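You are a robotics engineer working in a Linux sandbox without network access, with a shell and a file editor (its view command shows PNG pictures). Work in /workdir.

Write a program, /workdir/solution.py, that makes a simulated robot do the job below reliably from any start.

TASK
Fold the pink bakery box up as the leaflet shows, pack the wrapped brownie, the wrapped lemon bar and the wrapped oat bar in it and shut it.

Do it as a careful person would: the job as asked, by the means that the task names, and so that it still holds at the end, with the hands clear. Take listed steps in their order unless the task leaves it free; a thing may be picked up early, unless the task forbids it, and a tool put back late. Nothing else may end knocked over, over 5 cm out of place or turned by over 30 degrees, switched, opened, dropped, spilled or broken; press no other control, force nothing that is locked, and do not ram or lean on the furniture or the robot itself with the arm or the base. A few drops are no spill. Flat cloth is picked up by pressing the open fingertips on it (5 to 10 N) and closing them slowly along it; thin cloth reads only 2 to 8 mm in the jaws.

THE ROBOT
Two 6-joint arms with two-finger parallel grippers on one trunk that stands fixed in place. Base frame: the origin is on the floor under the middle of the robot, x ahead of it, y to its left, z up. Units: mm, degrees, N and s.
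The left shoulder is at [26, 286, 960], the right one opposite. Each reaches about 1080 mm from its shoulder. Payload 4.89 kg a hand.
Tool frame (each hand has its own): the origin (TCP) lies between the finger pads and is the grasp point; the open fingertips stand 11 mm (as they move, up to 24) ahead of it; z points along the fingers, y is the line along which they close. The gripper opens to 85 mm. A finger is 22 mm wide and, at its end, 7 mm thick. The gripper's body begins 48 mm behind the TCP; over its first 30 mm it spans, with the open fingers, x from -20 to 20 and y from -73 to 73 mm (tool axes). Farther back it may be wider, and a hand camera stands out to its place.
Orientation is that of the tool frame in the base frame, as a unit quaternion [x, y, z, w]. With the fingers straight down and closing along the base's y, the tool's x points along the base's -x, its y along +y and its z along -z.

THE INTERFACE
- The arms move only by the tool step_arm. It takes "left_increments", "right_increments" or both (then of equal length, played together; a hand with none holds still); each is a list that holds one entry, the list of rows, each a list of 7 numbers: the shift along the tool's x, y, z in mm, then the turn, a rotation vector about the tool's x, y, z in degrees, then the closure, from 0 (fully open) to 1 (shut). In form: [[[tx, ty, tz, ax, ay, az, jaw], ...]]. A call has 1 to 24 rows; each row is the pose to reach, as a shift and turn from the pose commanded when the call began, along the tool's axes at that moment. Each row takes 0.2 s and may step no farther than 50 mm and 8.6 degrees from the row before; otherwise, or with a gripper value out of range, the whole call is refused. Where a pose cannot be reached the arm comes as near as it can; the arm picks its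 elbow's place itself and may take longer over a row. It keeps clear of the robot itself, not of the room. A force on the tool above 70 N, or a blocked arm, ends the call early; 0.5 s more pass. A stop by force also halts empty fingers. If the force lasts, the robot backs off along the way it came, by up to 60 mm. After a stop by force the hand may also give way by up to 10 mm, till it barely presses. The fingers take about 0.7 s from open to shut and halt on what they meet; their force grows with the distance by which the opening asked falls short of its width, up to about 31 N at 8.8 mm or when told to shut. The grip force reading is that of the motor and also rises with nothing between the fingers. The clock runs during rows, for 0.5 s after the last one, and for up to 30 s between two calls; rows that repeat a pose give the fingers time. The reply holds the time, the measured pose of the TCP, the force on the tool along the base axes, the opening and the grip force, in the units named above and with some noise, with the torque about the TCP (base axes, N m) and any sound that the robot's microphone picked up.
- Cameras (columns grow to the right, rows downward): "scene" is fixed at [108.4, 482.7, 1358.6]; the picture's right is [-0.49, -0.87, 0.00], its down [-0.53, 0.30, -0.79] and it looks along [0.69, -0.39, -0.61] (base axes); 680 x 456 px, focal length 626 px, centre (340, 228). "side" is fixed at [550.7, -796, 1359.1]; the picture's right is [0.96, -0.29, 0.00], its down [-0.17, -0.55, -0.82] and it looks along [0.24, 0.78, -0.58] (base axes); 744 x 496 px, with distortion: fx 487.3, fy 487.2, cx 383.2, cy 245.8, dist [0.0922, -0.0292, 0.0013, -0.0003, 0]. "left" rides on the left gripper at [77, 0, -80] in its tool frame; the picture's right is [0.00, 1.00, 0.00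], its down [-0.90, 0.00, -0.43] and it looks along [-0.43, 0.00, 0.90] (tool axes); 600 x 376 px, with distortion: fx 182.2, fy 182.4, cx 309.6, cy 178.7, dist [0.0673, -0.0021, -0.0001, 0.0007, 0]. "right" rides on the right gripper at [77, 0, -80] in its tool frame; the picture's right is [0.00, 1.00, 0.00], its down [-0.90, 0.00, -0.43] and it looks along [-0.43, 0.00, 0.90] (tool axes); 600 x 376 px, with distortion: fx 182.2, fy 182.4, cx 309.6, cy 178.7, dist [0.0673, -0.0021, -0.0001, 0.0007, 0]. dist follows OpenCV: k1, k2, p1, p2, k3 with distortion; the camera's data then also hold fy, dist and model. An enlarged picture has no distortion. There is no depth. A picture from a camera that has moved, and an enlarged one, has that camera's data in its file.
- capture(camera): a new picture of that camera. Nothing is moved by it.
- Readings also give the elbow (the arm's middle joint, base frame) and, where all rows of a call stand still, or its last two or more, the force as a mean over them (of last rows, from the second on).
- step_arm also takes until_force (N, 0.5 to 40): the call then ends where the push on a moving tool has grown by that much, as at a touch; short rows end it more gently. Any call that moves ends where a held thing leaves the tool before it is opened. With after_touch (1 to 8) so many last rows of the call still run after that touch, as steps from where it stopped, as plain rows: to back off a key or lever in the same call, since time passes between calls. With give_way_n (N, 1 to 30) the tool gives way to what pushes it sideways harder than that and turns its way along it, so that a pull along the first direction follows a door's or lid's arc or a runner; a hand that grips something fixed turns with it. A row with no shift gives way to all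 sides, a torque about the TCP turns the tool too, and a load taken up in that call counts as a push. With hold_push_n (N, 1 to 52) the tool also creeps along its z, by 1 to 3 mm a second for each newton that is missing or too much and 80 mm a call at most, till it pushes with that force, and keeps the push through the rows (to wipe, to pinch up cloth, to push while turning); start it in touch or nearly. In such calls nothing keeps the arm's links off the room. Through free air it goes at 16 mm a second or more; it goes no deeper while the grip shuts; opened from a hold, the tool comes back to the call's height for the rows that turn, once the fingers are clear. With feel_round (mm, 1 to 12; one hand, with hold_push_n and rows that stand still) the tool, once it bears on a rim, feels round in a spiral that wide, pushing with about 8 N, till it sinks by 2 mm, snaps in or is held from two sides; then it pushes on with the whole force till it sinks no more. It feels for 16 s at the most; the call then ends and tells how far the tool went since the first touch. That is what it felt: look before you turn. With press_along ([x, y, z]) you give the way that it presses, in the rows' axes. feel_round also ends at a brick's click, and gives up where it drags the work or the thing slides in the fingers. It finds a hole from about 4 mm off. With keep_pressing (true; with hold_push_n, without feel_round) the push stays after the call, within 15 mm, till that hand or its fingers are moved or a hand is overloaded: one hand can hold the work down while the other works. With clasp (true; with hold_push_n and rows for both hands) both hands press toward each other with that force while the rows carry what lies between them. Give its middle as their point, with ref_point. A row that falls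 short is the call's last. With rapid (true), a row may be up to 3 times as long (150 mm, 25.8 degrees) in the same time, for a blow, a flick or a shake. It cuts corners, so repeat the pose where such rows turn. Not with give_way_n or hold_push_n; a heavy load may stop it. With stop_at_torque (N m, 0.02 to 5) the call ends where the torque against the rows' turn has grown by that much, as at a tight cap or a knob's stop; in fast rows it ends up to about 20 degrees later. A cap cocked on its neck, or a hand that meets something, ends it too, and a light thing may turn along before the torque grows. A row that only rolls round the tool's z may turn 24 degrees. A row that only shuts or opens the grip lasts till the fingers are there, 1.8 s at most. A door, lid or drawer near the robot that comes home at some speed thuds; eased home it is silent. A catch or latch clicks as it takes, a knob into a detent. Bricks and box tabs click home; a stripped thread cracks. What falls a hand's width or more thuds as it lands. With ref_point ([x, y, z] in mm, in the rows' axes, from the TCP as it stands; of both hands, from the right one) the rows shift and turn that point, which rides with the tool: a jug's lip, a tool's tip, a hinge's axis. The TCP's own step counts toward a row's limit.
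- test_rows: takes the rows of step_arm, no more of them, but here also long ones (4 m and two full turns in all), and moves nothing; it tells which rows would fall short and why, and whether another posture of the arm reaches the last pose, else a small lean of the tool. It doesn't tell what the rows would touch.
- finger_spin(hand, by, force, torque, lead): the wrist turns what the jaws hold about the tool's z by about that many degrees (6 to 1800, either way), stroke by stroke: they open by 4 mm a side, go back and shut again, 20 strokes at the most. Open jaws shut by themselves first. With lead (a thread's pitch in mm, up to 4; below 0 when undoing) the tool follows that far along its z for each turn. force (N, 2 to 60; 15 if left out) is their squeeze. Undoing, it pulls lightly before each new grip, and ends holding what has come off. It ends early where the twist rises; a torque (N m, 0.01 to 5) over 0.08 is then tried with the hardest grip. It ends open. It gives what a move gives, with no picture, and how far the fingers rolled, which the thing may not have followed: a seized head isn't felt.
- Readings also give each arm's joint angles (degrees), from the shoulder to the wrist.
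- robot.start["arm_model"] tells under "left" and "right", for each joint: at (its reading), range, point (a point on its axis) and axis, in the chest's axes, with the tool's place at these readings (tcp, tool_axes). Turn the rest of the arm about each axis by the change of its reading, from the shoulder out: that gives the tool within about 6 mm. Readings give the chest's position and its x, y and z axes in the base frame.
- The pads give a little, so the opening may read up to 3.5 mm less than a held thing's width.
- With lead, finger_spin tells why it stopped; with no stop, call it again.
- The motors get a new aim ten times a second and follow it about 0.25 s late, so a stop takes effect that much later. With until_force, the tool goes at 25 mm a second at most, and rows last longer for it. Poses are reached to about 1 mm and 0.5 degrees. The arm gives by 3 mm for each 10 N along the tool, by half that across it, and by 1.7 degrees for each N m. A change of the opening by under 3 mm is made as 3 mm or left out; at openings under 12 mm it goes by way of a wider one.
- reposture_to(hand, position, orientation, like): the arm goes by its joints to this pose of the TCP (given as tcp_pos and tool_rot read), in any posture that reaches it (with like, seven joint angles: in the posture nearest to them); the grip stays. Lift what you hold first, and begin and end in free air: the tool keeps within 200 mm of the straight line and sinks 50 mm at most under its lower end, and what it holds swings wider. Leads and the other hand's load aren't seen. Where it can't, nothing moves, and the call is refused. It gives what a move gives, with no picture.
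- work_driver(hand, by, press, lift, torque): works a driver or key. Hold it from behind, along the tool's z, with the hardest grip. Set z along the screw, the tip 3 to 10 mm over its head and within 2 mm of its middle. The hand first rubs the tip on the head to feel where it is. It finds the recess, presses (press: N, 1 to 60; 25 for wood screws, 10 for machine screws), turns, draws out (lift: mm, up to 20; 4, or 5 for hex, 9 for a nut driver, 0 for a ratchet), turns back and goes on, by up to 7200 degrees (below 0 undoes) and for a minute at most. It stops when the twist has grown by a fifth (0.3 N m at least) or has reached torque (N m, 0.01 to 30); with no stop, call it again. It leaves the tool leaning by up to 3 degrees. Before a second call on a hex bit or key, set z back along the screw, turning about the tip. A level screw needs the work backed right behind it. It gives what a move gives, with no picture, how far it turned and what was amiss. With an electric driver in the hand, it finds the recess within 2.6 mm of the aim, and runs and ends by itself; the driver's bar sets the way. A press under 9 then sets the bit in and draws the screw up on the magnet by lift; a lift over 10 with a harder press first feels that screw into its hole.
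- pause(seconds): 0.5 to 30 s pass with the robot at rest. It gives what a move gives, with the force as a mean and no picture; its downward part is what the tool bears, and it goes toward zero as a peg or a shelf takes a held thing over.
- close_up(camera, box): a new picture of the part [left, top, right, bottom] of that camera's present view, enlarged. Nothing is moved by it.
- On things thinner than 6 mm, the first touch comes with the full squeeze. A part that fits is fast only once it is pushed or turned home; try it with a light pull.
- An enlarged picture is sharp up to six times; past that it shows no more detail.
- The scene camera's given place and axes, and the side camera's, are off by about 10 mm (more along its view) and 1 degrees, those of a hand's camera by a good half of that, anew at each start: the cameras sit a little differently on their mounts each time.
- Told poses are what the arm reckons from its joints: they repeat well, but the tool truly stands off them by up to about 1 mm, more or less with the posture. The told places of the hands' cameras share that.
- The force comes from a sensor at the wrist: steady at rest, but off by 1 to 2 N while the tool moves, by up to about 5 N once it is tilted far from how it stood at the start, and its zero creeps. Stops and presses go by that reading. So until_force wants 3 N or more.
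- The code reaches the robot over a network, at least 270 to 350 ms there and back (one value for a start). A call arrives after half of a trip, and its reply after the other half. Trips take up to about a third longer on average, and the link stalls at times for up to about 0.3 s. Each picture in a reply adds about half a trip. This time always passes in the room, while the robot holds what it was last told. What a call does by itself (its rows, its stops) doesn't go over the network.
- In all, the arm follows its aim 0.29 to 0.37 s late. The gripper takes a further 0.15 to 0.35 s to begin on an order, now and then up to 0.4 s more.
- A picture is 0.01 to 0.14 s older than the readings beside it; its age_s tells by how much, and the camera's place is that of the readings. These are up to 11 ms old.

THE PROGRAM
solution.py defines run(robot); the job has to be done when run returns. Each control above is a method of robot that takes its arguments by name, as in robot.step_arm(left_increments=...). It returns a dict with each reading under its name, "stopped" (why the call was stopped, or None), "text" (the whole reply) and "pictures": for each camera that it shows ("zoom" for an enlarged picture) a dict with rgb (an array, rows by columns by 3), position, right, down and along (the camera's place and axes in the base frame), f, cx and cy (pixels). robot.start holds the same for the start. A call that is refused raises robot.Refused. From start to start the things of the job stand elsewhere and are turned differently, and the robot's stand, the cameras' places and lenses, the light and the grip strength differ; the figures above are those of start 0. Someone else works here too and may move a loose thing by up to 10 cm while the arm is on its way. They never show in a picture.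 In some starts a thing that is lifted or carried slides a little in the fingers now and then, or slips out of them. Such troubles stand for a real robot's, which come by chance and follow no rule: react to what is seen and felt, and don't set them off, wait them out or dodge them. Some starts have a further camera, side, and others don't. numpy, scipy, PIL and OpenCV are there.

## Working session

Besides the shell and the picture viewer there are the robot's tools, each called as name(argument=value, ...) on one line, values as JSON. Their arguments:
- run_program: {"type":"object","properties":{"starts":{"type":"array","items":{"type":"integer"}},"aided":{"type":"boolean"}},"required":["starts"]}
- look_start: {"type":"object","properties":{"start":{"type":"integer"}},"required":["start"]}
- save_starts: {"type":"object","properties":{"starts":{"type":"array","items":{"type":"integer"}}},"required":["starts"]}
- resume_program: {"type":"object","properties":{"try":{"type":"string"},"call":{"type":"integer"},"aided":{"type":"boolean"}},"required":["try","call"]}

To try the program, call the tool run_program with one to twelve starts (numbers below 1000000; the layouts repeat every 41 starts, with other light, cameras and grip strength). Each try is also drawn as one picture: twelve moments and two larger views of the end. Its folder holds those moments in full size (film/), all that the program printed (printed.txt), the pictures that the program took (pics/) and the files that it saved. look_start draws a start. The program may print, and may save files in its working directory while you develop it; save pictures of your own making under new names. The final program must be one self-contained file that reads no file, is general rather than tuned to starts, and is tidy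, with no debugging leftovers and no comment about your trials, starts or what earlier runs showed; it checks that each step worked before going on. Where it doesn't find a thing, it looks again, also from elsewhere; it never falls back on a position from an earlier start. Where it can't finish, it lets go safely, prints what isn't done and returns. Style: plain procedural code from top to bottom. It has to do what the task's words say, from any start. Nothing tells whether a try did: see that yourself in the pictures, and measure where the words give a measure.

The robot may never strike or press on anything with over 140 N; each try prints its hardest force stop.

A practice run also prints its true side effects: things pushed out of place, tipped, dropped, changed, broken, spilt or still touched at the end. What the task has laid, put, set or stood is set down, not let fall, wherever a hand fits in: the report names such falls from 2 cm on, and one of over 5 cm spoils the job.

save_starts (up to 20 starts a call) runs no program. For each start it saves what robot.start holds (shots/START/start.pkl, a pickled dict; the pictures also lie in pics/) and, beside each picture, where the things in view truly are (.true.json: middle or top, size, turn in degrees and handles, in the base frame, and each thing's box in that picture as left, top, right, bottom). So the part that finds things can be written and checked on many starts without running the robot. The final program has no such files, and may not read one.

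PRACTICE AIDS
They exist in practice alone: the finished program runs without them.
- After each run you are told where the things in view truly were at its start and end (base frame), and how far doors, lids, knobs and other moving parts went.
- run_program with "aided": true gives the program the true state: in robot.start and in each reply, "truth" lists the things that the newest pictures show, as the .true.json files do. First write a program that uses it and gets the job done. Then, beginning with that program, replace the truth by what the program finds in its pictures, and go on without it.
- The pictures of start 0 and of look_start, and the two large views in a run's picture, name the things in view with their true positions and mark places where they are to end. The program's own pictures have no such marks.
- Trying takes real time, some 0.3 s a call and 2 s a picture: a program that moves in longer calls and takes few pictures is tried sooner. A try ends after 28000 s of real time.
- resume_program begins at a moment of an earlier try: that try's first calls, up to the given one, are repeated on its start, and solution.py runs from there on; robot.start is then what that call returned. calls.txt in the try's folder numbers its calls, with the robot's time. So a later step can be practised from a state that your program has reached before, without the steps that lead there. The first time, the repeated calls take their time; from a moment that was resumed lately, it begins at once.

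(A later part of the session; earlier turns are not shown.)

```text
truly, at the start (base frame, mm): pink bakery box middle [743.0, -79.0, 741.0], turned 12.0 degrees; wrapped brownie middle [747.0, -396.0, 749.0], turned -3.0 degrees; pink bakery box inside top [743.0, -78.0, 743.0], turned 12.0 degrees; wrapped lemon bar middle [904.0, -330.0, 749.0], turned -84.0 degrees; wrapped oat bar middle [813.0, 405.0, 749.0], turned -46.0 degrees; pink bakery box left front ear middle [651.0, -214.0, 741.0], turned to -0.0 degrees (shut 90.0, open 0.0); pink bakery box left lid wing middle [591.0, 118.0, 741.0], turned to 0.0 degrees (shut 90.0, open 0.0); pink bakery box lid flap middle [676.0, 238.0, 741.0], turned to 0.0 degrees (shut 90.0, open 0.0); pink bakery box inner wall middle [779.0, -248.0, 741.0], turned to -0.0 degrees (shut 90.0, open 0.0); pink bakery box wall top middle [773.0, -219.0, 741.0], turned to -0.0 degrees (shut 90.0, open 0.0); pink bakery box front wall middle [767.0, -190.0, 741.0], turned to -0.0 degrees (shut 90.0, open 0.0); pink bakery box lid middle [697.0, 137.0, 741.0], turned to 0.0 degrees (shut 90.0, open 0.0); pink bakery box left side middle [628.0, -104.0, 741.0], turned to 0.0 degrees (shut 90.0, open 0.0); pink bakery box left back ear middle [605.0, 6.0, 741.0], turned to 0.0 degrees (shut 90.0, open 0.0); pink bakery box back wall middle [720.0, 31.0, 741.0], turned to -0.0 degrees (shut 90.0, open 0.0); pink bakery box right lid wing middle [802.0, 163.0, 741.0], turned to 0.0 degrees (shut 90.0, open 0.0)
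truly, at the end (base frame, mm): pink bakery box middle [710.0, -103.0, 741.0], turned 0.0 degrees; wrapped brownie middle [655.0, -101.0, 752.0], turned 91.0 degrees; pink bakery box inside top [710.0, -101.0, 743.0], turned 0.0 degrees; wrapped lemon bar middle [767.0, -98.0, 752.0], turned 89.0 degrees; wrapped oat bar middle [711.0, -101.0, 752.0], turned -90.0 degrees; pink bakery box lid middle [710.0, -96.0, 792.0], turned to 94.0 degrees (shut 90.0, open 0.0); pink bakery box back wall middle [711.0, -15.0, 768.0], turned to 87.7 degrees (shut 90.0, open 0.0); pink bakery box right back ear middle [773.0, -20.0, 768.0], turned to 89.5 degrees (shut 90.0, open 0.0); pink bakery box right lid wing middle [796.0, -99.0, 771.0], turned to 93.7 degrees (shut 90.0, open 0.0); pink bakery box wall top middle [710.0, -187.0, 794.0], turned to 92.2 degrees (shut 90.0, open 0.0); pink bakery box right side middle [802.0, -103.0, 768.0], turned to 89.6 degrees (shut 90.0, open 0.0); pink bakery box left back ear middle [648.0, -19.0, 768.0], turned to 89.5 degrees (shut 90.0, open 0.0); pink bakery box left lid wing middle [625.0, -99.0, 771.0], turned to 94.0 degrees (shut 90.0, open 0.0); pink bakery box left side middle [619.0, -103.0, 768.0], turned to 89.6 degrees (shut 90.0, open 0.0); pink bakery box lid flap middle [710.0, -178.0, 767.0], turned to 85.7 degrees (shut 90.0, open 0.0); pink bakery box inner wall middle [710.0, -183.0, 768.0], turned to 87.0 degrees (shut 90.0, open 0.0)
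truly, parts that move: pink bakery box left front ear turns from 90 (shut) to 0 (open) degrees: -0 at the start, -24.3 to 147 on the way, 89.6 at the end; pink bakery box left lid wing turns from 90 (shut) to 0 (open) degrees: 0 at the start, 0 to 159 on the way, 94 at the end; pink bakery box lid flap turns from 90 (shut) to 0 (open) degrees: 0 at the start, 0 to 98.3 on the way, 85.7 at the end; pink bakery box inner wall turns from 90 (shut) to 0 (open) degrees: -0 at the start, -0 to 120.7 on the way, 87 at the end; pink bakery box wall top turns from 90 (shut) to 0 (open) degrees: -0 at the start, -0 to 95.1 on the way, 92.2 at the end; pink bakery box front wall turns from 90 (shut) to 0 (open) degrees: -0 at the start, -0.1 to 90.9 on the way, 89.5 at the end; pink bakery box lid turns from 90 (shut) to 0 (open) degrees: 0 at the start, -0.8 to 94 on the way, 94 at the end; pink bakery box left side turns from 90 (shut) to 0 (open) degrees: 0 at the start, 0 to 145 on the way, 89.6 at the end
The box is folded, packed and shut.

start 209: the program ran to its end; ended at 1003 s after 378 calls; force stops 0; side effects: none; picture: runs/049_start209/film.png
truly, at the start (base frame, mm): pink bakery box middle [789.0, -56.0, 741.0], turned -9.0 degrees; wrapped brownie middle [665.0, -306.0, 749.0], turned 13.0 degrees; pink bakery box inside top [789.0, -54.0, 743.0], turned -9.0 degrees; wrapped lemon bar middle [805.0, -415.0, 749.0], turned -99.0 degrees; wrapped oat bar middle [856.0, 369.0, 749.0], turned -151.0 degrees; pink bakery box left lid wing middle [719.0, 183.0, 741.0], turned to 0.0 degrees (shut 90.0, open 0.0); pink bakery box left back ear middle [691.0, 74.0, 741.0], turned to 0.0 degrees (shut 90.0, open 0.0); pink bakery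 box inner wall middle [761.0, -226.0, 741.0], turned to -0.0 degrees (shut 90.0, open 0.0); pink bakery box wall top middle [766.0, -197.0, 741.0], turned to -0.0 degrees (shut 90.0, open 0.0); pink bakery box left side middle [672.0, -37.0, 741.0], turned to 0.0 degrees (shut 90.0, open 0.0); pink bakery box lid middle [825.0, 162.0, 741.0], turned to 0.0 degrees (shut 90.0, open 0.0); pink bakery box left front ear middle [654.0, -148.0, 741.0], turned to -0.0 degrees (shut 90.0, open 0.0); pink bakery box back wall middle [807.0, 56.0, 741.0], turned to -0.0 degrees (shut 90.0, open 0.0); pink bakery box front wall middle [771.0, -168.0, 741.0], turned to -0.0 degrees (shut 90.0, open 0.0); pink bakery box lid flap middle [842.0, 264.0, 741.0], turned to 0.0 degrees (shut 90.0, open 0.0); pink bakery box right front ear middle [887.0, -186.0, 741.0], turned to -0.0 degrees (shut 90.0, open 0.0)
truly, at the end (base frame, mm): pink bakery box middle [704.0, -99.0, 741.0], turned -3.0 degrees; wrapped brownie middle [649.0, -96.0, 752.0], turned 88.0 degrees; pink bakery box inside top [704.0, -98.0, 743.0], turned -3.0 degrees; wrapped lemon bar middle [762.0, -99.0, 752.0], turned -93.0 degrees; wrapped oat bar middle [705.0, -101.0, 752.0], turned 87.0 degrees; pink bakery box lid middle [705.0, -92.0, 792.0], turned to 94.2 degrees (shut 90.0, open 0.0); pink bakery box back wall middle [709.0, -12.0, 768.0], turned to 87.8 degrees (shut 90.0, open 0.0); pink bakery box right back ear middle [771.0, -19.0, 768.0], turned to 89.5 degrees (shut 90.0, open 0.0); pink bakery box right lid wing middle [789.0, -99.0, 771.0], turned to 95.7 degrees (shut 90.0, open 0.0); pink bakery box wall top middle [700.0, -183.0, 794.0], turned to 92.1 degrees (shut 90.0, open 0.0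); pink bakery box left back ear middle [646.0, -13.0, 768.0], turned to 89.5 degrees (shut 90.0, open 0.0); pink bakery box right side middle [796.0, -104.0, 768.0], turned to 89.6 degrees (shut 90.0, open 0.0); pink bakery box left lid wing middle [619.0, -91.0, 771.0], turned to 94.7 degrees (shut 90.0, open 0.0); pink bakery box left side middle [613.0, -95.0, 768.0], turned to 89.6 degrees (shut 90.0, open 0.0); pink bakery box lid flap middle [701.0, -174.0, 767.0], turned to 85.6 degrees (shut 90.0, open 0.0); pink bakery box inner wall middle [701.0, -179.0, 768.0], turned to 87.1 degrees (shut 90.0, open 0.0)
truly, parts that move: pink bakery box left lid wing turns from 90 (shut) to 0 (open) degrees: 0 at the start, 0 to 160 on the way, 94.7 at the end; pink bakery box left back ear turns from 90 (shut) to 0 (open) degrees: 0 at the start, -26.1 to 145 on the way, 89.5 at the end; pink bakery box inner wall turns from 90 (shut) to 0 (open) degrees: -0 at the start, -0 to 120.4 on the way, 87.1 at the end; pink bakery box wall top turns from 90 (shut) to 0 (open) degrees: -0 at the start, -0 to 95.1 on the way, 92.1 at the end; pink bakery box left side turns from 90 (shut) to 0 (open) degrees: 0 at the start, 0 to 145.6 on the way, 89.6 at the end; pink bakery box lid turns from 90 (shut) to 0 (open) degrees: 0 at the start, -0.9 to 94.2 on the way, 94.2 at the end; pink bakery box left front ear turns from 90 (shut) to 0 (open) degrees: -0 at the start, -26.1 to 145.7 on the way, 89.6 at the end; pink bakery box back wall turns from 90 (shut) to 0 (open) degrees: -0 at the start, -1 to 90.5 on the way, 87.8 at the end
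The box is folded, packed and shut.

start 210: the program ran to its end; ended at 961 s after 352 calls; force stops 0; side effects: none; picture: runs/049_start210/film.png
truly, at the start (base frame, mm): pink bakery box middle [776.0, -44.0, 741.0], turned 17.0 degrees; wrapped brownie middle [829.0, -517.0, 749.0], turned 20.0 degrees; pink bakery box inside top [775.0, -42.0, 743.0], turned 17.0 degrees; wrapped lemon bar middle [631.0, -361.0, 749.0], turned -68.0 degrees; wrapped oat bar middle [714.0, 414.0, 749.0], turned 140.0 degrees; pink bakery box left lid wing middle [607.0, 139.0, 741.0], turned to 0.0 degrees (shut 90.0, open 0.0); pink bakery box left back ear middle [630.0, 29.0, 741.0], turned to 0.0 degrees (shut 90.0, open 0.0); pink bakery box lid middle [711.0, 168.0, 741.0], turned to 0.0 degrees (shut 90.0, open 0.0); pink bakery box lid flap middle [680.0, 267.0, 741.0], turned to 0.0 degrees (shut 90.0, open 0.0); pink bakery box back wall middle [742.0, 64.0, 741.0], turned to -0.0 degrees (shut 90.0, open 0.0); pink bakery box left front ear middle [696.0, -186.0, 741.0], turned to -0.0 degrees (shut 90.0, open 0.0); pink bakery box right lid wing middle [812.0, 203.0, 741.0], turned to 0.0 degrees (shut 90.0, open 0.0); pink bakery box left side middle [663.0, -79.0, 741.0], turned to 0.0 degrees (shut 90.0, open 0.0); pink bakery box right back ear middle [855.0, 98.0, 741.0], turned to 0.0 degrees (shut 90.0, open 0.0); pink bakery box inner wall middle [826.0, -209.0, 741.0], turned to -0.0 degrees (shut 90.0, open 0.0); pink bakery box wall top middle [818.0, -181.0, 741.0], turned to -0.0 degrees (shut 90.0, open 0.0)
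truly, at the end (base frame, mm): pink bakery box middle [710.0, -102.0, 741.0], turned 0.0 degrees; wrapped brownie middle [767.0, -104.0, 752.0], turned 89.0 degrees; pink bakery box inside top [710.0, -100.0, 743.0], turned 0.0 degrees; wrapped lemon bar middle [654.0, -102.0, 752.0], turned 91.0 degrees; wrapped oat bar middle [710.0, -101.0, 752.0], turned 90.0 degrees; pink bakery box lid middle [710.0, -95.0, 792.0], turned to 93.6 degrees (shut 90.0, open 0.0); pink bakery box back wall middle [710.0, -14.0, 768.0], turned to 87.9 degrees (shut 90.0, open 0.0); pink bakery box right back ear middle [773.0, -18.0, 768.0], turned to 89.5 degrees (shut 90.0, open 0.0); pink bakery box right lid wing middle [795.0, -98.0, 772.0], turned to 95.5 degrees (shut 90.0, open 0.0); pink bakery box wall top middle [711.0, -185.0, 794.0], turned to 91.1 degrees (shut 90.0, open 0.0); pink bakery box right side middle [802.0, -102.0, 768.0], turned to 89.5 degrees (shut 90.0, open 0.0); pink bakery box left back ear middle [648.0, -18.0, 768.0], turned to 89.5 degrees (shut 90.0, open 0.0); pink bakery box left lid wing middle [625.0, -98.0, 772.0], turned to 94.8 degrees (shut 90.0, open 0.0); pink bakery box left side middle [619.0, -102.0, 768.0], turned to 89.7 degrees (shut 90.0, open 0.0); pink bakery box lid flap middle [711.0, -177.0, 768.0], turned to 86.2 degrees (shut 90.0, open 0.0); pink bakery box inner wall middle [711.0, -181.0, 768.0], turned to 88.1 degrees (shut 90.0, open 0.0)
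truly, parts that move: pink bakery box left lid wing turns from 90 (shut) to 0 (open) degrees: 0 at the start, 0 to 159.2 on the way, 94.8 at the end; pink bakery box left back ear turns from 90 (shut) to 0 (open) degrees: 0 at the start, -27.9 to 146.3 on the way, 89.5 at the end; pink bakery box lid turns from 90 (shut) to 0 (open) degrees: 0 at the start, -1 to 93.6 on the way, 93.6 at the end; pink bakery box lid flap turns from 90 (shut) to 0 (open) degrees: 0 at the start, 0 to 101.1 on the way, 86.2 at the end; pink bakery box back wall turns from 90 (shut) to 0 (open) degrees: -0 at the start, -1.2 to 90.5 on the way, 87.9 at the end; pink bakery box left front ear turns from 90 (shut) to 0 (open) degrees: -0 at the start, -27.9 to 145.9 on the way, 89.6 at the end; pink bakery box right lid wing turns from 90 (shut) to 0 (open) degrees: 0 at the start, 0 to 160.4 on the way, 95.5 at the end; pink bakery box left side turns from 90 (shut) to 0 (open) degrees: 0 at the start, 0 to 146.5 on the way, 89.7 at the end
The box is folded, packed and shut.

start 211: the program ran to its end; ended at 1006 s after 375 calls; force stops 0; side effects: none; picture: runs/049_start211/film.png
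truly, at the start (base frame, mm): pink bakery box middle [693.0, -51.0, 741.0], turned 17.0 degrees; wrapped brownie middle [650.0, -352.0, 749.0], turned 96.0 degrees; pink bakery box inside top [693.0, -49.0, 743.0], turned 17.0 degrees; wrapped lemon bar middle [859.0, -368.0, 749.0], turned -178.0 degrees; wrapped oat bar middle [823.0, 374.0, 749.0], turned 159.0 degrees; pink bakery box right lid wing middle [731.0, 195.0, 741.0], turned to 0.0 degrees (shut 90.0, open 0.0); pink bakery box lid flap middle [600.0, 260.0, 741.0], turned to 0.0 degrees (shut 90.0, open 0.0); pink bakery box lid middle [629.0, 161.0, 741.0], turned to -0.0 degrees (shut 90.0, open 0.0); pink bakery box left front ear middle [613.0, -193.0, 741.0], turned to -0.0 degrees (shut 90.0, open 0.0); pink bakery box right back ear middle [774.0, 91.0, 741.0], turned to 0.0 degrees (shut 90.0, open 0.0); pink bakery box back wall middle [660.0, 57.0, 741.0], turned to -0.0 degrees (shut 90.0, open 0.0); pink bakery box left side middle [580.0, -85.0, 741.0], turned to 0.0 degrees (shut 90.0, open 0.0); pink bakery box inner wall middle [743.0, -216.0, 741.0], turned to -0.0 degrees (shut 90.0, open 0.0); pink bakery box left lid wing middle [525.0, 133.0, 741.0], turned to 0.0 degrees (shut 90.0, open 0.0); pink bakery box wall top middle [734.0, -188.0, 741.0], turned to -0.0 degrees (shut 90.0, open 0.0); pink bakery box front wall middle [726.0, -160.0, 741.0], turned to -0.0 degrees (shut 90.0, open 0.0)
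truly, at the end (base frame, mm): pink bakery box middle [704.0, -103.0, 741.0], turned -1.0 degrees; wrapped brownie middle [763.0, -102.0, 752.0], turned -92.0 degrees; pink bakery box inside top [704.0, -101.0, 743.0], turned -1.0 degrees; wrapped lemon bar middle [650.0, -98.0, 752.0], turned -91.0 degrees; wrapped oat bar middle [706.0, -103.0, 752.0], turned 89.0 degrees; pink bakery box lid middle [705.0, -95.0, 791.0], turned to 94.4 degrees (shut 90.0, open 0.0); pink bakery box back wall middle [705.0, -15.0, 768.0], turned to 87.8 degrees (shut 90.0, open 0.0); pink bakery box right back ear middle [768.0, -20.0, 768.0], turned to 89.5 degrees (shut 90.0, open 0.0); pink bakery box right lid wing middle [790.0, -99.0, 771.0], turned to 94.0 degrees (shut 90.0, open 0.0); pink bakery box wall top middle [704.0, -186.0, 794.0], turned to 91.4 degrees (shut 90.0, open 0.0); pink bakery box right side middle [796.0, -104.0, 768.0], turned to 89.6 degrees (shut 90.0, open 0.0); pink bakery box left back ear middle [643.0, -18.0, 768.0], turned to 89.5 degrees (shut 90.0, open 0.0); pink bakery box left lid wing middle [619.0, -97.0, 771.0], turned to 93.7 degrees (shut 90.0, open 0.0); pink bakery box left side middle [613.0, -101.0, 768.0], turned to 89.7 degrees (shut 90.0, open 0.0); pink bakery box lid flap middle [704.0, -178.0, 766.0], turned to 85.3 degrees (shut 90.0, open 0.0); pink bakery box inner wall middle [704.0, -182.0, 768.0], turned to 87.9 degrees (shut 90.0, open 0.0)
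truly, parts that move: pink bakery box right lid wing turns from 90 (shut) to 0 (open) degrees: 0 at the start, 0 to 158.9 on the way, 94 at the end; pink bakery box lid flap turns from 90 (shut) to 0 (open) degrees: 0 at the start, 0 to 100 on the way, 85.3 at the end; pink bakery box lid turns from 90 (shut) to 0 (open) degrees: -0 at the start, -0.9 to 94.4 on the way, 94.4 at the end; pink bakery box left front ear turns from 90 (shut) to 0 (open) degrees: -0 at the start, -27.9 to 145.8 on the way, 89.6 at the end; pink bakery box right back ear turns from 90 (shut) to 0 (open) degrees: 0 at the start, -20.6 to 144 on the way, 89.5 at the end; pink bakery box back wall turns from 90 (shut) to 0 (open) degrees: -0 at the start, -1.2 to 90.5 on the way, 87.8 at the end; pink bakery box left side turns from 90 (shut) to 0 (open) degrees: 0 at the start, 0 to 146.6 on the way, 89.7 at the end; pink bakery box inner wall turns from 90 (shut) to 0 (open) degrees: -0 at the start, -0.5 to 117.7 on the way, 87.9 at the end
The box is folded, packed and shut.
```

View /workdir/runs/049_start201/film.png

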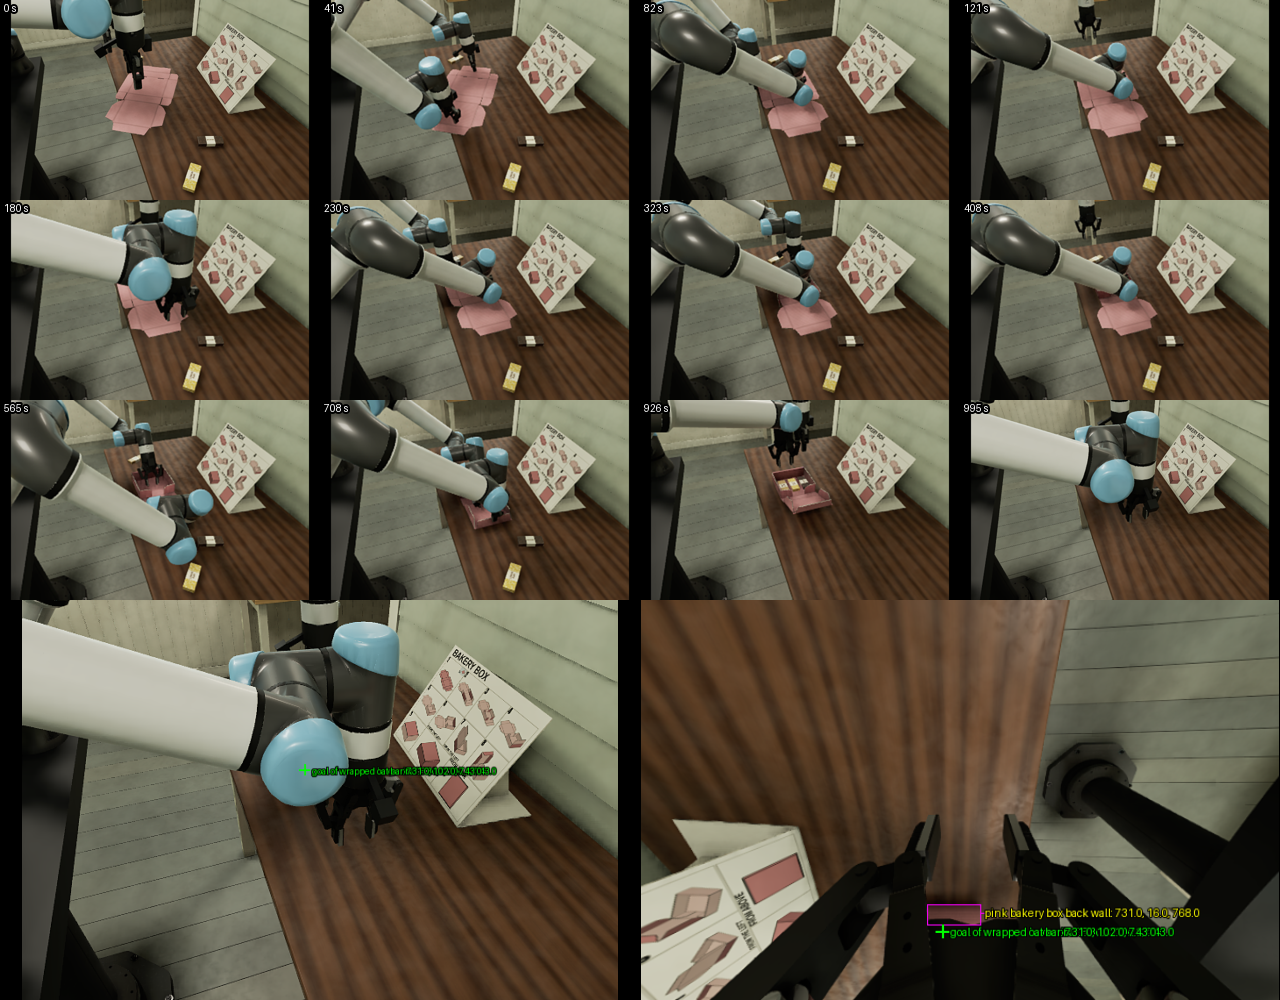

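```bash
cd /workdir; ls runs/049_start201 runs/049_start201/pics | tr '\n' ' '; echo; cat runs/049_start2*/printed.txt | sort | uniq -c
```

```text
runs/049_start201: calls.txt film film.png pics printed.txt solution.py  runs/049_start201/pics: 000_left.json 000_left.png 000_right.json 000_right.png 000_scene.json 000_scene.png 000_side.json 000_side.png 002_left.json 002_left.png 003_right.json 003_right.png 006_left.json 006_left.png 008_left.json 008_left.png 011_left.json 011_left.png 013_right.json 013_right.png 016_right.json 016_right.png 018_right.json 018_right.png 029_left.json 029_left.png 088_left.json 088_left.png 097_left.json 097_left.png 123_left.json 123_left.png 170_left.json 170_left.png 205_left.json 205_left.png 238_left.json 238_left.png 275_left.json 275_left.png 297_left.json 297_left.png 301_left.json 301_left.png 303_left.json 303_left.png 317_left.json 317_left.png 322_left.json 322_left.png 327_left.json 327_left.png 330_right.json 330_right.png 332_right.json 332_right.png 340_right.json 340_right.png 346_right.json 346_right.png 352_left.json 352_left.png 358_right.json 358_right.png 360_right.json 360_right.png 372_right.json 372_right.png 377_right.json 377_right.png 382_left.json 382_left.png 406_left.json 406_left.png 
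     12 The box is folded, packed and shut.
```

```bash
cd /workdir; python3 - <<'EOF'
import glob,numpy as np,json
from PIL import Image, ImageDraw
W=Image.new('RGB',(6*270,4*200))
for i,d in enumerate(sorted(glob.glob('runs/049_start*'))):
    fs=[f for f in sorted(glob.glob(d+'/pics/*.png'))]
    n=[int(f.split('/')[-1][:3]) for f in fs]
    last=fs[-1]; before=[f for f,k in zip(fs,n) if k<n[-1]-15][-1]
    for j,f in enumerate((before,last)):
        im=Image.open(f).convert('RGB').crop((200,80,420,243)).resize((270,200),Image.LANCZOS)
        ImageDraw.Draw(im).text((3,3),d[-3:]+' '+f.split('/')[-1][:3],fill=(255,255,0))
        W.paste(im,((i%3*2+j)*270,i//3*200))
W.save('/tmp/ends.png')
EOF
```

```text
(no output)
```

View /tmp/ends.png

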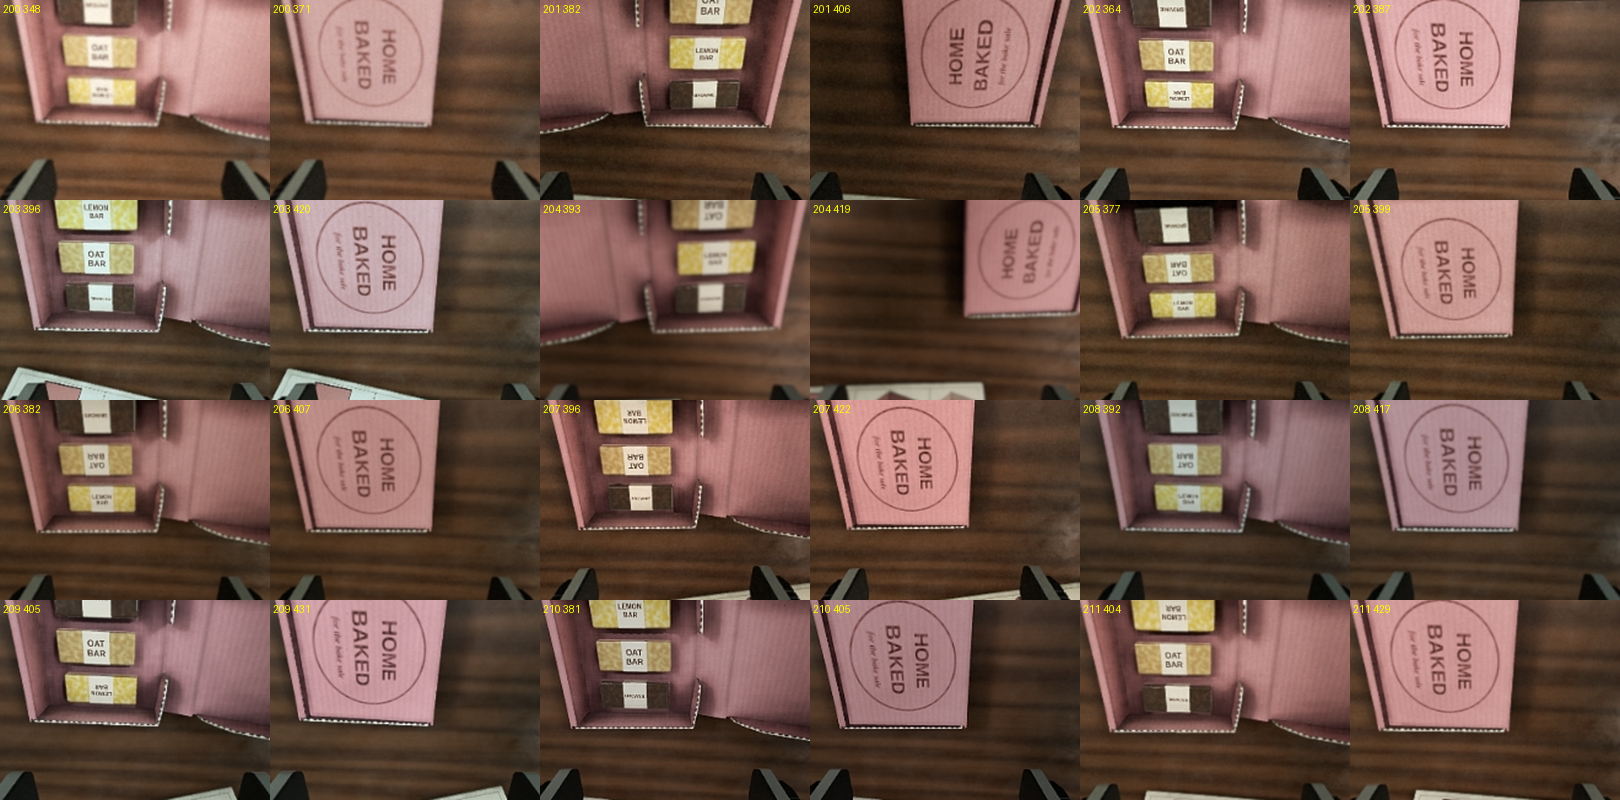

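run_program(starts=[212,213,214,215,216,217,218,219,220,221,222,223])

```text
start 212: the program ran to its end; ended at 1092 s after 402 calls; force stops 0; side effects: none; picture: runs/050_start212/film.png
truly, at the start (base frame, mm): pink bakery box middle [785.0, -33.0, 741.0], turned 165.0 degrees; wrapped brownie middle [757.0, -455.0, 749.0], turned 149.0 degrees; pink bakery box inside top [785.0, -34.0, 743.0], turned 165.0 degrees; wrapped lemon bar middle [1036.0, -387.0, 749.0], turned -22.0 degrees; wrapped oat bar middle [858.0, 234.0, 749.0], turned 22.0 degrees; pink bakery box right lid wing middle [625.0, -223.0, 741.0], turned to 0.0 degrees (shut 90.0, open 0.0); pink bakery box lid flap middle [704.0, -347.0, 741.0], turned to 0.0 degrees (shut 90.0, open 0.0); pink bakery box lid middle [730.0, -247.0, 741.0], turned to 0.0 degrees (shut 90.0, open 0.0); pink bakery box right back ear middle [643.0, -112.0, 741.0], turned to 0.0 degrees (shut 90.0, open 0.0); pink bakery box right front ear middle [699.0, 106.0, 741.0], turned to -0.0 degrees (shut 90.0, open 0.0); pink bakery box right side middle [671.0, -3.0, 741.0], turned to -0.0 degrees (shut 90.0, open 0.0); pink bakery box back wall middle [757.0, -142.0, 741.0], turned to -0.0 degrees (shut 90.0, open 0.0); pink bakery box left lid wing middle [833.0, -277.0, 741.0], turned to 0.0 degrees (shut 90.0, open 0.0); pink bakery box left back ear middle [871.0, -171.0, 741.0], turned to 0.0 degrees (shut 90.0, open 0.0); pink bakery box front wall middle [814.0, 77.0, 741.0], turned to -0.0 degrees (shut 90.0, open 0.0); pink bakery box wall top middle [821.0, 106.0, 741.0], turned to -0.0 degrees (shut 90.0, open 0.0)
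truly, at the end (base frame, mm): pink bakery box middle [715.0, 85.0, 741.0], turned -179.0 degrees; wrapped brownie middle [716.0, 84.0, 752.0], turned -89.0 degrees; pink bakery box inside top [715.0, 83.0, 743.0], turned -179.0 degrees; wrapped lemon bar middle [772.0, 85.0, 752.0], turned 92.0 degrees; wrapped oat bar middle [659.0, 85.0, 752.0], turned -90.0 degrees; pink bakery box lid middle [715.0, 78.0, 791.0], turned to 94.5 degrees (shut 90.0, open 0.0); pink bakery box back wall middle [716.0, -3.0, 768.0], turned to 87.8 degrees (shut 90.0, open 0.0); pink bakery box left back ear middle [779.0, 2.0, 768.0], turned to 89.5 degrees (shut 90.0, open 0.0); pink bakery box left lid wing middle [801.0, 82.0, 771.0], turned to 94.5 degrees (shut 90.0, open 0.0); pink bakery box wall top middle [714.0, 169.0, 794.0], turned to 91.9 degrees (shut 90.0, open 0.0); pink bakery box left side middle [807.0, 86.0, 768.0], turned to 89.7 degrees (shut 90.0, open 0.0); pink bakery box right lid wing middle [630.0, 79.0, 771.0], turned to 93.7 degrees (shut 90.0, open 0.0); pink bakery box right side middle [624.0, 84.0, 768.0], turned to 89.7 degrees (shut 90.0, open 0.0); pink bakery box lid flap middle [714.0, 160.0, 766.0], turned to 85.3 degrees (shut 90.0, open 0.0); pink bakery box inner wall middle [714.0, 165.0, 768.0], turned to 87.3 degrees (shut 90.0, open 0.0); pink bakery box front wall middle [714.0, 172.0, 768.0], turned to 89.5 degrees (shut 90.0, open 0.0)
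truly, parts that move: pink bakery box right lid wing turns from 90 (shut) to 0 (open) degrees: 0 at the start, -0.5 to 158.5 on the way, 93.7 at the end; pink bakery box lid flap turns from 90 (shut) to 0 (open) degrees: 0 at the start, 0 to 100.9 on the way, 85.3 at the end; pink bakery box lid turns from 90 (shut) to 0 (open) degrees: 0 at the start, -1 to 94.5 on the way, 94.5 at the end; pink bakery box right back ear turns from 90 (shut) to 0 (open) degrees: 0 at the start, -26.9 to 145.3 on the way, 89.5 at the end; pink bakery box right front ear turns from 90 (shut) to 0 (open) degrees: -0 at the start, -26.9 to 147.1 on the way, 89.6 at the end; pink bakery box right side turns from 90 (shut) to 0 (open) degrees: -0 at the start, -2 to 145.9 on the way, 89.7 at the end; pink bakery box back wall turns from 90 (shut) to 0 (open) degrees: -0 at the start, -1.5 to 90.5 on the way, 87.8 at the end; pink bakery box left lid wing turns from 90 (shut) to 0 (open) degrees: 0 at the start, 0 to 160 on the way, 94.5 at the end
The box is folded, packed and shut.

start 213: the program ran to its end; ended at 976 s after 361 calls; force stops 0; side effects: none; picture: runs/050_start213/film.png
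truly, at the start (base frame, mm): pink bakery box middle [749.0, -199.0, 741.0], turned -9.0 degrees; wrapped brownie middle [904.0, -455.0, 749.0], turned -164.0 degrees; pink bakery box inside top [749.0, -197.0, 743.0], turned -9.0 degrees; wrapped lemon bar middle [643.0, -468.0, 749.0], turned 144.0 degrees; wrapped oat bar middle [768.0, 283.0, 749.0], turned -114.0 degrees; pink bakery box left lid wing middle [678.0, 40.0, 741.0], turned to 0.0 degrees (shut 90.0, open 0.0); pink bakery box left back ear middle [650.0, -69.0, 741.0], turned to 0.0 degrees (shut 90.0, open 0.0); pink bakery box lid middle [784.0, 19.0, 741.0], turned to 0.0 degrees (shut 90.0, open 0.0); pink bakery box lid flap middle [801.0, 121.0, 741.0], turned to 0.0 degrees (shut 90.0, open 0.0); pink bakery box inner wall middle [721.0, -369.0, 741.0], turned to -0.0 degrees (shut 90.0, open 0.0); pink bakery box left front ear middle [614.0, -291.0, 741.0], turned to -0.0 degrees (shut 90.0, open 0.0); pink bakery box back wall middle [767.0, -87.0, 741.0], turned to -0.0 degrees (shut 90.0, open 0.0); pink bakery box wall top middle [726.0, -340.0, 741.0], turned to -0.0 degrees (shut 90.0, open 0.0); pink bakery box front wall middle [730.0, -311.0, 741.0], turned to -0.0 degrees (shut 90.0, open 0.0); pink bakery box right lid wing middle [891.0, 5.0, 741.0], turned to 0.0 degrees (shut 90.0, open 0.0); pink bakery box left side middle [632.0, -180.0, 741.0], turned to 0.0 degrees (shut 90.0, open 0.0)
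truly, at the end (base frame, mm): pink bakery box middle [708.0, -117.0, 741.0], turned 0.0 degrees; wrapped brownie middle [766.0, -117.0, 752.0], turned -91.0 degrees; pink bakery box inside top [708.0, -115.0, 743.0], turned 0.0 degrees; wrapped lemon bar middle [654.0, -114.0, 752.0], turned -90.0 degrees; wrapped oat bar middle [710.0, -122.0, 752.0], turned 89.0 degrees; pink bakery box lid middle [708.0, -109.0, 792.0], turned to 94.1 degrees (shut 90.0, open 0.0); pink bakery box wall top middle [707.0, -200.0, 794.0], turned to 93.7 degrees (shut 90.0, open 0.0); pink bakery box right lid wing middle [793.0, -113.0, 771.0], turned to 95.1 degrees (shut 90.0, open 0.0); pink bakery box right side middle [799.0, -117.0, 768.0], turned to 89.7 degrees (shut 90.0, open 0.0); pink bakery box lid flap middle [707.0, -192.0, 767.0], turned to 85.7 degrees (shut 90.0, open 0.0); pink bakery box inner wall middle [707.0, -196.0, 768.0], turned to 85.6 degrees (shut 90.0, open 0.0); pink bakery box back wall middle [708.0, -29.0, 768.0], turned to 87.8 degrees (shut 90.0, open 0.0); pink bakery box right back ear middle [770.0, -33.0, 768.0], turned to 89.5 degrees (shut 90.0, open 0.0); pink bakery box front wall middle [707.0, -203.0, 768.0], turned to 89.5 degrees (shut 90.0, open 0.0); pink bakery box right front ear middle [770.0, -200.0, 768.0], turned to 89.6 degrees (shut 90.0, open 0.0); pink bakery box left lid wing middle [623.0, -112.0, 771.0], turned to 95.6 degrees (shut 90.0, open 0.0)
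truly, parts that move: pink bakery box left lid wing turns from 90 (shut) to 0 (open) degrees: 0 at the start, 0 to 160.6 on the way, 95.6 at the end; pink bakery box left back ear turns from 90 (shut) to 0 (open) degrees: 0 at the start, -27.9 to 146.3 on the way, 89.5 at the end; pink bakery box lid turns from 90 (shut) to 0 (open) degrees: 0 at the start, -1.4 to 94.1 on the way, 94.1 at the end; pink bakery box lid flap turns from 90 (shut) to 0 (open) degrees: 0 at the start, 0 to 103.9 on the way, 85.7 at the end; pink bakery box inner wall turns from 90 (shut) to 0 (open) degrees: -0 at the start, -0 to 108.8 on the way, 85.6 at the end; pink bakery box left front ear turns from 90 (shut) to 0 (open) degrees: -0 at the start, -28 to 146.4 on the way, 89.6 at the end; pink bakery box back wall turns from 90 (shut) to 0 (open) degrees: -0 at the start, -0.6 to 90.5 on the way, 87.8 at the end; pink bakery box wall top turns from 90 (shut) to 0 (open) degrees: -0 at the start, -0.1 to 95.9 on the way, 93.7 at the end
The box is folded, packed and shut.

start 214: the program ran to its end; ended at 1066 s after 397 calls; force stops 0; side effects: none; picture: runs/050_start214/film.png
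truly, at the start (base frame, mm): pink bakery box middle [840.0, -107.0, 741.0], turned 165.0 degrees; wrapped brownie middle [641.0, -441.0, 749.0], turned 75.0 degrees; pink bakery box inside top [840.0, -108.0, 743.0], turned 165.0 degrees; wrapped lemon bar middle [884.0, -519.0, 749.0], turned -136.0 degrees; wrapped oat bar middle [697.0, 299.0, 749.0], turned 121.0 degrees; pink bakery box right front ear middle [755.0, 32.0, 741.0], turned to -0.0 degrees (shut 90.0, open 0.0); pink bakery box right side middle [726.0, -76.0, 741.0], turned to 0.0 degrees (shut 90.0, open 0.0); pink bakery box right lid wing middle [678.0, -296.0, 741.0], turned to 0.0 degrees (shut 90.0, open 0.0); pink bakery box front wall middle [869.0, 3.0, 741.0], turned to -0.0 degrees (shut 90.0, open 0.0); pink bakery box wall top middle [877.0, 31.0, 741.0], turned to -0.0 degrees (shut 90.0, open 0.0); pink bakery box inner wall middle [885.0, 60.0, 741.0], turned to -0.0 degrees (shut 90.0, open 0.0); pink bakery box right back ear middle [697.0, -185.0, 741.0], turned to 0.0 degrees (shut 90.0, open 0.0); pink bakery box lid flap middle [756.0, -421.0, 741.0], turned to 0.0 degrees (shut 90.0, open 0.0); pink bakery box lid middle [783.0, -321.0, 741.0], turned to 0.0 degrees (shut 90.0, open 0.0); pink bakery box back wall middle [811.0, -216.0, 741.0], turned to -0.0 degrees (shut 90.0, open 0.0); pink bakery box left front ear middle [983.0, -29.0, 741.0], turned to -0.0 degrees (shut 90.0, open 0.0)
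truly, at the end (base frame, mm): pink bakery box middle [703.0, 105.0, 741.0], turned -180.0 degrees; wrapped brownie middle [705.0, 104.0, 752.0], turned 90.0 degrees; pink bakery box inside top [703.0, 103.0, 743.0], turned -180.0 degrees; wrapped lemon bar middle [762.0, 107.0, 752.0], turned -89.0 degrees; wrapped oat bar middle [649.0, 104.0, 752.0], turned 89.0 degrees; pink bakery box lid middle [703.0, 98.0, 791.0], turned to 94.4 degrees (shut 90.0, open 0.0); pink bakery box back wall middle [703.0, 18.0, 768.0], turned to 87.8 degrees (shut 90.0, open 0.0); pink bakery box left back ear middle [765.0, 22.0, 768.0], turned to 89.5 degrees (shut 90.0, open 0.0); pink bakery box left lid wing middle [788.0, 101.0, 771.0], turned to 94.1 degrees (shut 90.0, open 0.0); pink bakery box wall top middle [703.0, 189.0, 795.0], turned to 90.3 degrees (shut 90.0, open 0.0); pink bakery box left side middle [794.0, 105.0, 768.0], turned to 89.6 degrees (shut 90.0, open 0.0); pink bakery box right back ear middle [641.0, 22.0, 768.0], turned to 89.5 degrees (shut 90.0, open 0.0); pink bakery box right lid wing middle [617.0, 101.0, 771.0], turned to 93.9 degrees (shut 90.0, open 0.0); pink bakery box right side middle [611.0, 105.0, 768.0], turned to 89.6 degrees (shut 90.0, open 0.0); pink bakery box lid flap middle [703.0, 180.0, 766.0], turned to 85.4 degrees (shut 90.0, open 0.0); pink bakery box inner wall middle [703.0, 185.0, 768.0], turned to 88.9 degrees (shut 90.0, open 0.0)
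truly, parts that move: pink bakery box right front ear turns from 90 (shut) to 0 (open) degrees: -0 at the start, -27.9 to 144.2 on the way, 89.6 at the end; pink bakery box right side turns from 90 (shut) to 0 (open) degrees: 0 at the start, 0 to 146.2 on the way, 89.6 at the end; pink bakery box right lid wing turns from 90 (shut) to 0 (open) degrees: 0 at the start, 0 to 158.8 on the way, 93.9 at the end; pink bakery box front wall turns from 90 (shut) to 0 (open) degrees: -0 at the start, -0.1 to 90.9 on the way, 89.5 at the end; pink bakery box wall top turns from 90 (shut) to 0 (open) degrees: -0 at the start, -0.2 to 95.1 on the way, 90.3 at the end; pink bakery box inner wall turns from 90 (shut) to 0 (open) degrees: -0 at the start, -0.1 to 121.3 on the way, 88.9 at the end; pink bakery box right back ear turns from 90 (shut) to 0 (open) degrees: 0 at the start, -27.9 to 144.1 on the way, 89.5 at the end; pink bakery box lid flap turns from 90 (shut) to 0 (open) degrees: 0 at the start, 0 to 100.2 on the way, 85.4 at the end
a bar was not where it had been seen.
The box is folded, packed and shut.

start 215: the program ran to its end; ended at 970 s after 363 calls; force stops 0; side effects: none; picture: runs/050_start215/film.png
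truly, at the start (base frame, mm): pink bakery box middle [773.0, -70.0, 741.0], turned 25.0 degrees; wrapped brownie middle [739.0, -384.0, 749.0], turned -125.0 degrees; pink bakery box inside top [772.0, -69.0, 743.0], turned 25.0 degrees; wrapped lemon bar middle [944.0, -370.0, 749.0], turned -60.0 degrees; wrapped oat bar middle [737.0, 347.0, 749.0], turned 26.0 degrees; pink bakery box left lid wing middle [580.0, 87.0, 741.0], turned to 0.0 degrees (shut 90.0, open 0.0); pink bakery box lid flap middle [635.0, 224.0, 741.0], turned to 0.0 degrees (shut 90.0, open 0.0); pink bakery box lid middle [679.0, 130.0, 741.0], turned to -0.0 degrees (shut 90.0, open 0.0); pink bakery box left back ear middle [618.0, -19.0, 741.0], turned to 0.0 degrees (shut 90.0, open 0.0); pink bakery box left front ear middle [714.0, -222.0, 741.0], turned to -0.0 degrees (shut 90.0, open 0.0); pink bakery box back wall middle [725.0, 32.0, 741.0], turned to -0.0 degrees (shut 90.0, open 0.0); pink bakery box right lid wing middle [775.0, 179.0, 741.0], turned to 0.0 degrees (shut 90.0, open 0.0); pink bakery box left side middle [666.0, -121.0, 741.0], turned to 0.0 degrees (shut 90.0, open 0.0); pink bakery box right back ear middle [832.0, 82.0, 741.0], turned to 0.0 degrees (shut 90.0, open 0.0); pink bakery box inner wall middle [847.0, -226.0, 741.0], turned to -0.0 degrees (shut 90.0, open 0.0); pink bakery box wall top middle [834.0, -200.0, 741.0], turned to -0.0 degrees (shut 90.0, open 0.0)
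truly, at the end (base frame, mm): pink bakery box middle [712.0, -105.0, 741.0], turned 2.0 degrees; wrapped brownie middle [657.0, -105.0, 752.0], turned -88.0 degrees; pink bakery box inside top [712.0, -103.0, 743.0], turned 2.0 degrees; wrapped lemon bar middle [770.0, -99.0, 752.0], turned 91.0 degrees; wrapped oat bar middle [714.0, -108.0, 752.0], turned -88.0 degrees; pink bakery box lid middle [712.0, -98.0, 793.0], turned to 93.6 degrees (shut 90.0, open 0.0); pink bakery box back wall middle [709.0, -17.0, 768.0], turned to 87.7 degrees (shut 90.0, open 0.0); pink bakery box right back ear middle [772.0, -20.0, 768.0], turned to 89.5 degrees (shut 90.0, open 0.0); pink bakery box right lid wing middle [797.0, -98.0, 772.0], turned to 95.3 degrees (shut 90.0, open 0.0); pink bakery box wall top middle [714.0, -188.0, 794.0], turned to 92.0 degrees (shut 90.0, open 0.0); pink bakery box right side middle [804.0, -102.0, 768.0], turned to 89.5 degrees (shut 90.0, open 0.0); pink bakery box left back ear middle [647.0, -23.0, 768.0], turned to 89.5 degrees (shut 90.0, open 0.0); pink bakery box left lid wing middle [626.0, -103.0, 772.0], turned to 93.0 degrees (shut 90.0, open 0.0); pink bakery box left side middle [620.0, -107.0, 768.0], turned to 89.5 degrees (shut 90.0, open 0.0); pink bakery box lid flap middle [714.0, -180.0, 769.0], turned to 86.2 degrees (shut 90.0, open 0.0); pink bakery box inner wall middle [714.0, -185.0, 768.0], turned to 87.3 degrees (shut 90.0, open 0.0)
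truly, parts that move: pink bakery box left lid wing turns from 90 (shut) to 0 (open) degrees: 0 at the start, 0 to 156.4 on the way, 93 at the end; pink bakery box lid flap turns from 90 (shut) to 0 (open) degrees: 0 at the start, 0 to 101.8 on the way, 86.2 at the end; pink bakery box lid turns from 90 (shut) to 0 (open) degrees: -0 at the start, -1 to 93.6 on the way, 93.6 at the end; pink bakery box left back ear turns from 90 (shut) to 0 (open) degrees: 0 at the start, -27.9 to 144.1 on the way, 89.5 at the end; pink bakery box left front ear turns from 90 (shut) to 0 (open) degrees: -0 at the start, -27.9 to 146 on the way, 89.6 at the end; pink bakery box back wall turns from 90 (shut) to 0 (open) degrees: -0 at the start, -1.2 to 90.5 on the way, 87.7 at the end; pink bakery box right lid wing turns from 90 (shut) to 0 (open) degrees: 0 at the start, 0 to 160.3 on the way, 95.3 at the end; pink bakery box left side turns from 90 (shut) to 0 (open) degrees: 0 at the start, 0 to 146.7 on the way, 89.5 at the end
The box is folded, packed and shut.

start 216: the program ran to its end; ended at 999 s after 371 calls; force stops 0; side effects: none; picture: runs/050_start216/film.png
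truly, at the start (base frame, mm): pink bakery box middle [838.0, -84.0, 741.0], turned 38.0 degrees; wrapped brownie middle [934.0, -440.0, 749.0], turned 149.0 degrees; pink bakery box inside top [837.0, -83.0, 743.0], turned 38.0 degrees; wrapped lemon bar middle [610.0, -397.0, 749.0], turned 120.0 degrees; wrapped oat bar middle [939.0, 160.0, 749.0], turned 17.0 degrees; pink bakery box lid flap middle [638.0, 172.0, 741.0], turned to 0.0 degrees (shut 90.0, open 0.0); pink bakery box left lid wing middle [615.0, 27.0, 741.0], turned to 0.0 degrees (shut 90.0, open 0.0); pink bakery box lid middle [702.0, 90.0, 741.0], turned to 0.0 degrees (shut 90.0, open 0.0); pink bakery box right lid wing middle [784.0, 159.0, 741.0], turned to 0.0 degrees (shut 90.0, open 0.0); pink bakery box left back ear middle [676.0, -68.0, 741.0], turned to 0.0 degrees (shut 90.0, open 0.0); pink bakery box back wall middle [768.0, 5.0, 741.0], turned to -0.0 degrees (shut 90.0, open 0.0); pink bakery box left front ear middle [814.0, -245.0, 741.0], turned to -0.0 degrees (shut 90.0, open 0.0); pink bakery box right back ear middle [861.0, 77.0, 741.0], turned to 0.0 degrees (shut 90.0, open 0.0); pink bakery box left side middle [745.0, -157.0, 741.0], turned to 0.0 degrees (shut 90.0, open 0.0); pink bakery box right side middle [931.0, -11.0, 741.0], turned to 0.0 degrees (shut 90.0, open 0.0); pink bakery box wall top middle [926.0, -197.0, 741.0], turned to -0.0 degrees (shut 90.0, open 0.0)
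truly, at the end (base frame, mm): pink bakery box middle [704.0, -108.0, 741.0], turned -2.0 degrees; wrapped brownie middle [762.0, -109.0, 752.0], turned -92.0 degrees; pink bakery box inside top [704.0, -106.0, 743.0], turned -2.0 degrees; wrapped lemon bar middle [650.0, -108.0, 752.0], turned -91.0 degrees; wrapped oat bar middle [706.0, -109.0, 752.0], turned -91.0 degrees; pink bakery box lid middle [705.0, -101.0, 791.0], turned to 94.5 degrees (shut 90.0, open 0.0); pink bakery box back wall middle [707.0, -20.0, 768.0], turned to 87.8 degrees (shut 90.0, open 0.0); pink bakery box right back ear middle [769.0, -26.0, 768.0], turned to 89.5 degrees (shut 90.0, open 0.0); pink bakery box right lid wing middle [790.0, -106.0, 770.0], turned to 94.0 degrees (shut 90.0, open 0.0); pink bakery box wall top middle [702.0, -191.0, 794.0], turned to 93.5 degrees (shut 90.0, open 0.0); pink bakery box right side middle [796.0, -110.0, 768.0], turned to 89.7 degrees (shut 90.0, open 0.0); pink bakery box left back ear middle [645.0, -22.0, 768.0], turned to 89.5 degrees (shut 90.0, open 0.0); pink bakery box left lid wing middle [619.0, -101.0, 770.0], turned to 93.8 degrees (shut 90.0, open 0.0); pink bakery box left side middle [613.0, -105.0, 768.0], turned to 89.7 degrees (shut 90.0, open 0.0); pink bakery box lid flap middle [702.0, -183.0, 766.0], turned to 85.2 degrees (shut 90.0, open 0.0); pink bakery box inner wall middle [702.0, -187.0, 768.0], turned to 85.8 degrees (shut 90.0, open 0.0)
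truly, parts that move: pink bakery box lid flap turns from 90 (shut) to 0 (open) degrees: 0 at the start, 0 to 102.7 on the way, 85.2 at the end; pink bakery box left lid wing turns from 90 (shut) to 0 (open) degrees: 0 at the start, 0 to 158.4 on the way, 93.8 at the end; pink bakery box lid turns from 90 (shut) to 0 (open) degrees: 0 at the start, -1 to 94.6 on the way, 94.5 at the end; pink bakery box right lid wing turns from 90 (shut) to 0 (open) degrees: 0 at the start, 0 to 159 on the way, 94 at the end; pink bakery box left back ear turns from 90 (shut) to 0 (open) degrees: 0 at the start, -27.9 to 145.9 on the way, 89.5 at the end; pink bakery box back wall turns from 90 (shut) to 0 (open) degrees: -0 at the start, -0.4 to 90.5 on the way, 87.8 at the end; pink bakery box left front ear turns from 90 (shut) to 0 (open) degrees: -0 at the start, -28 to 145.9 on the way, 89.6 at the end; pink bakery box right back ear turns from 90 (shut) to 0 (open) degrees: 0 at the start, -20.4 to 145.2 on the way, 89.5 at the end
The box is folded, packed and shut.

start 217: the program ran to its end; ended at 1009 s after 382 calls; force stops 0; side effects: none; picture: runs/050_start217/film.png
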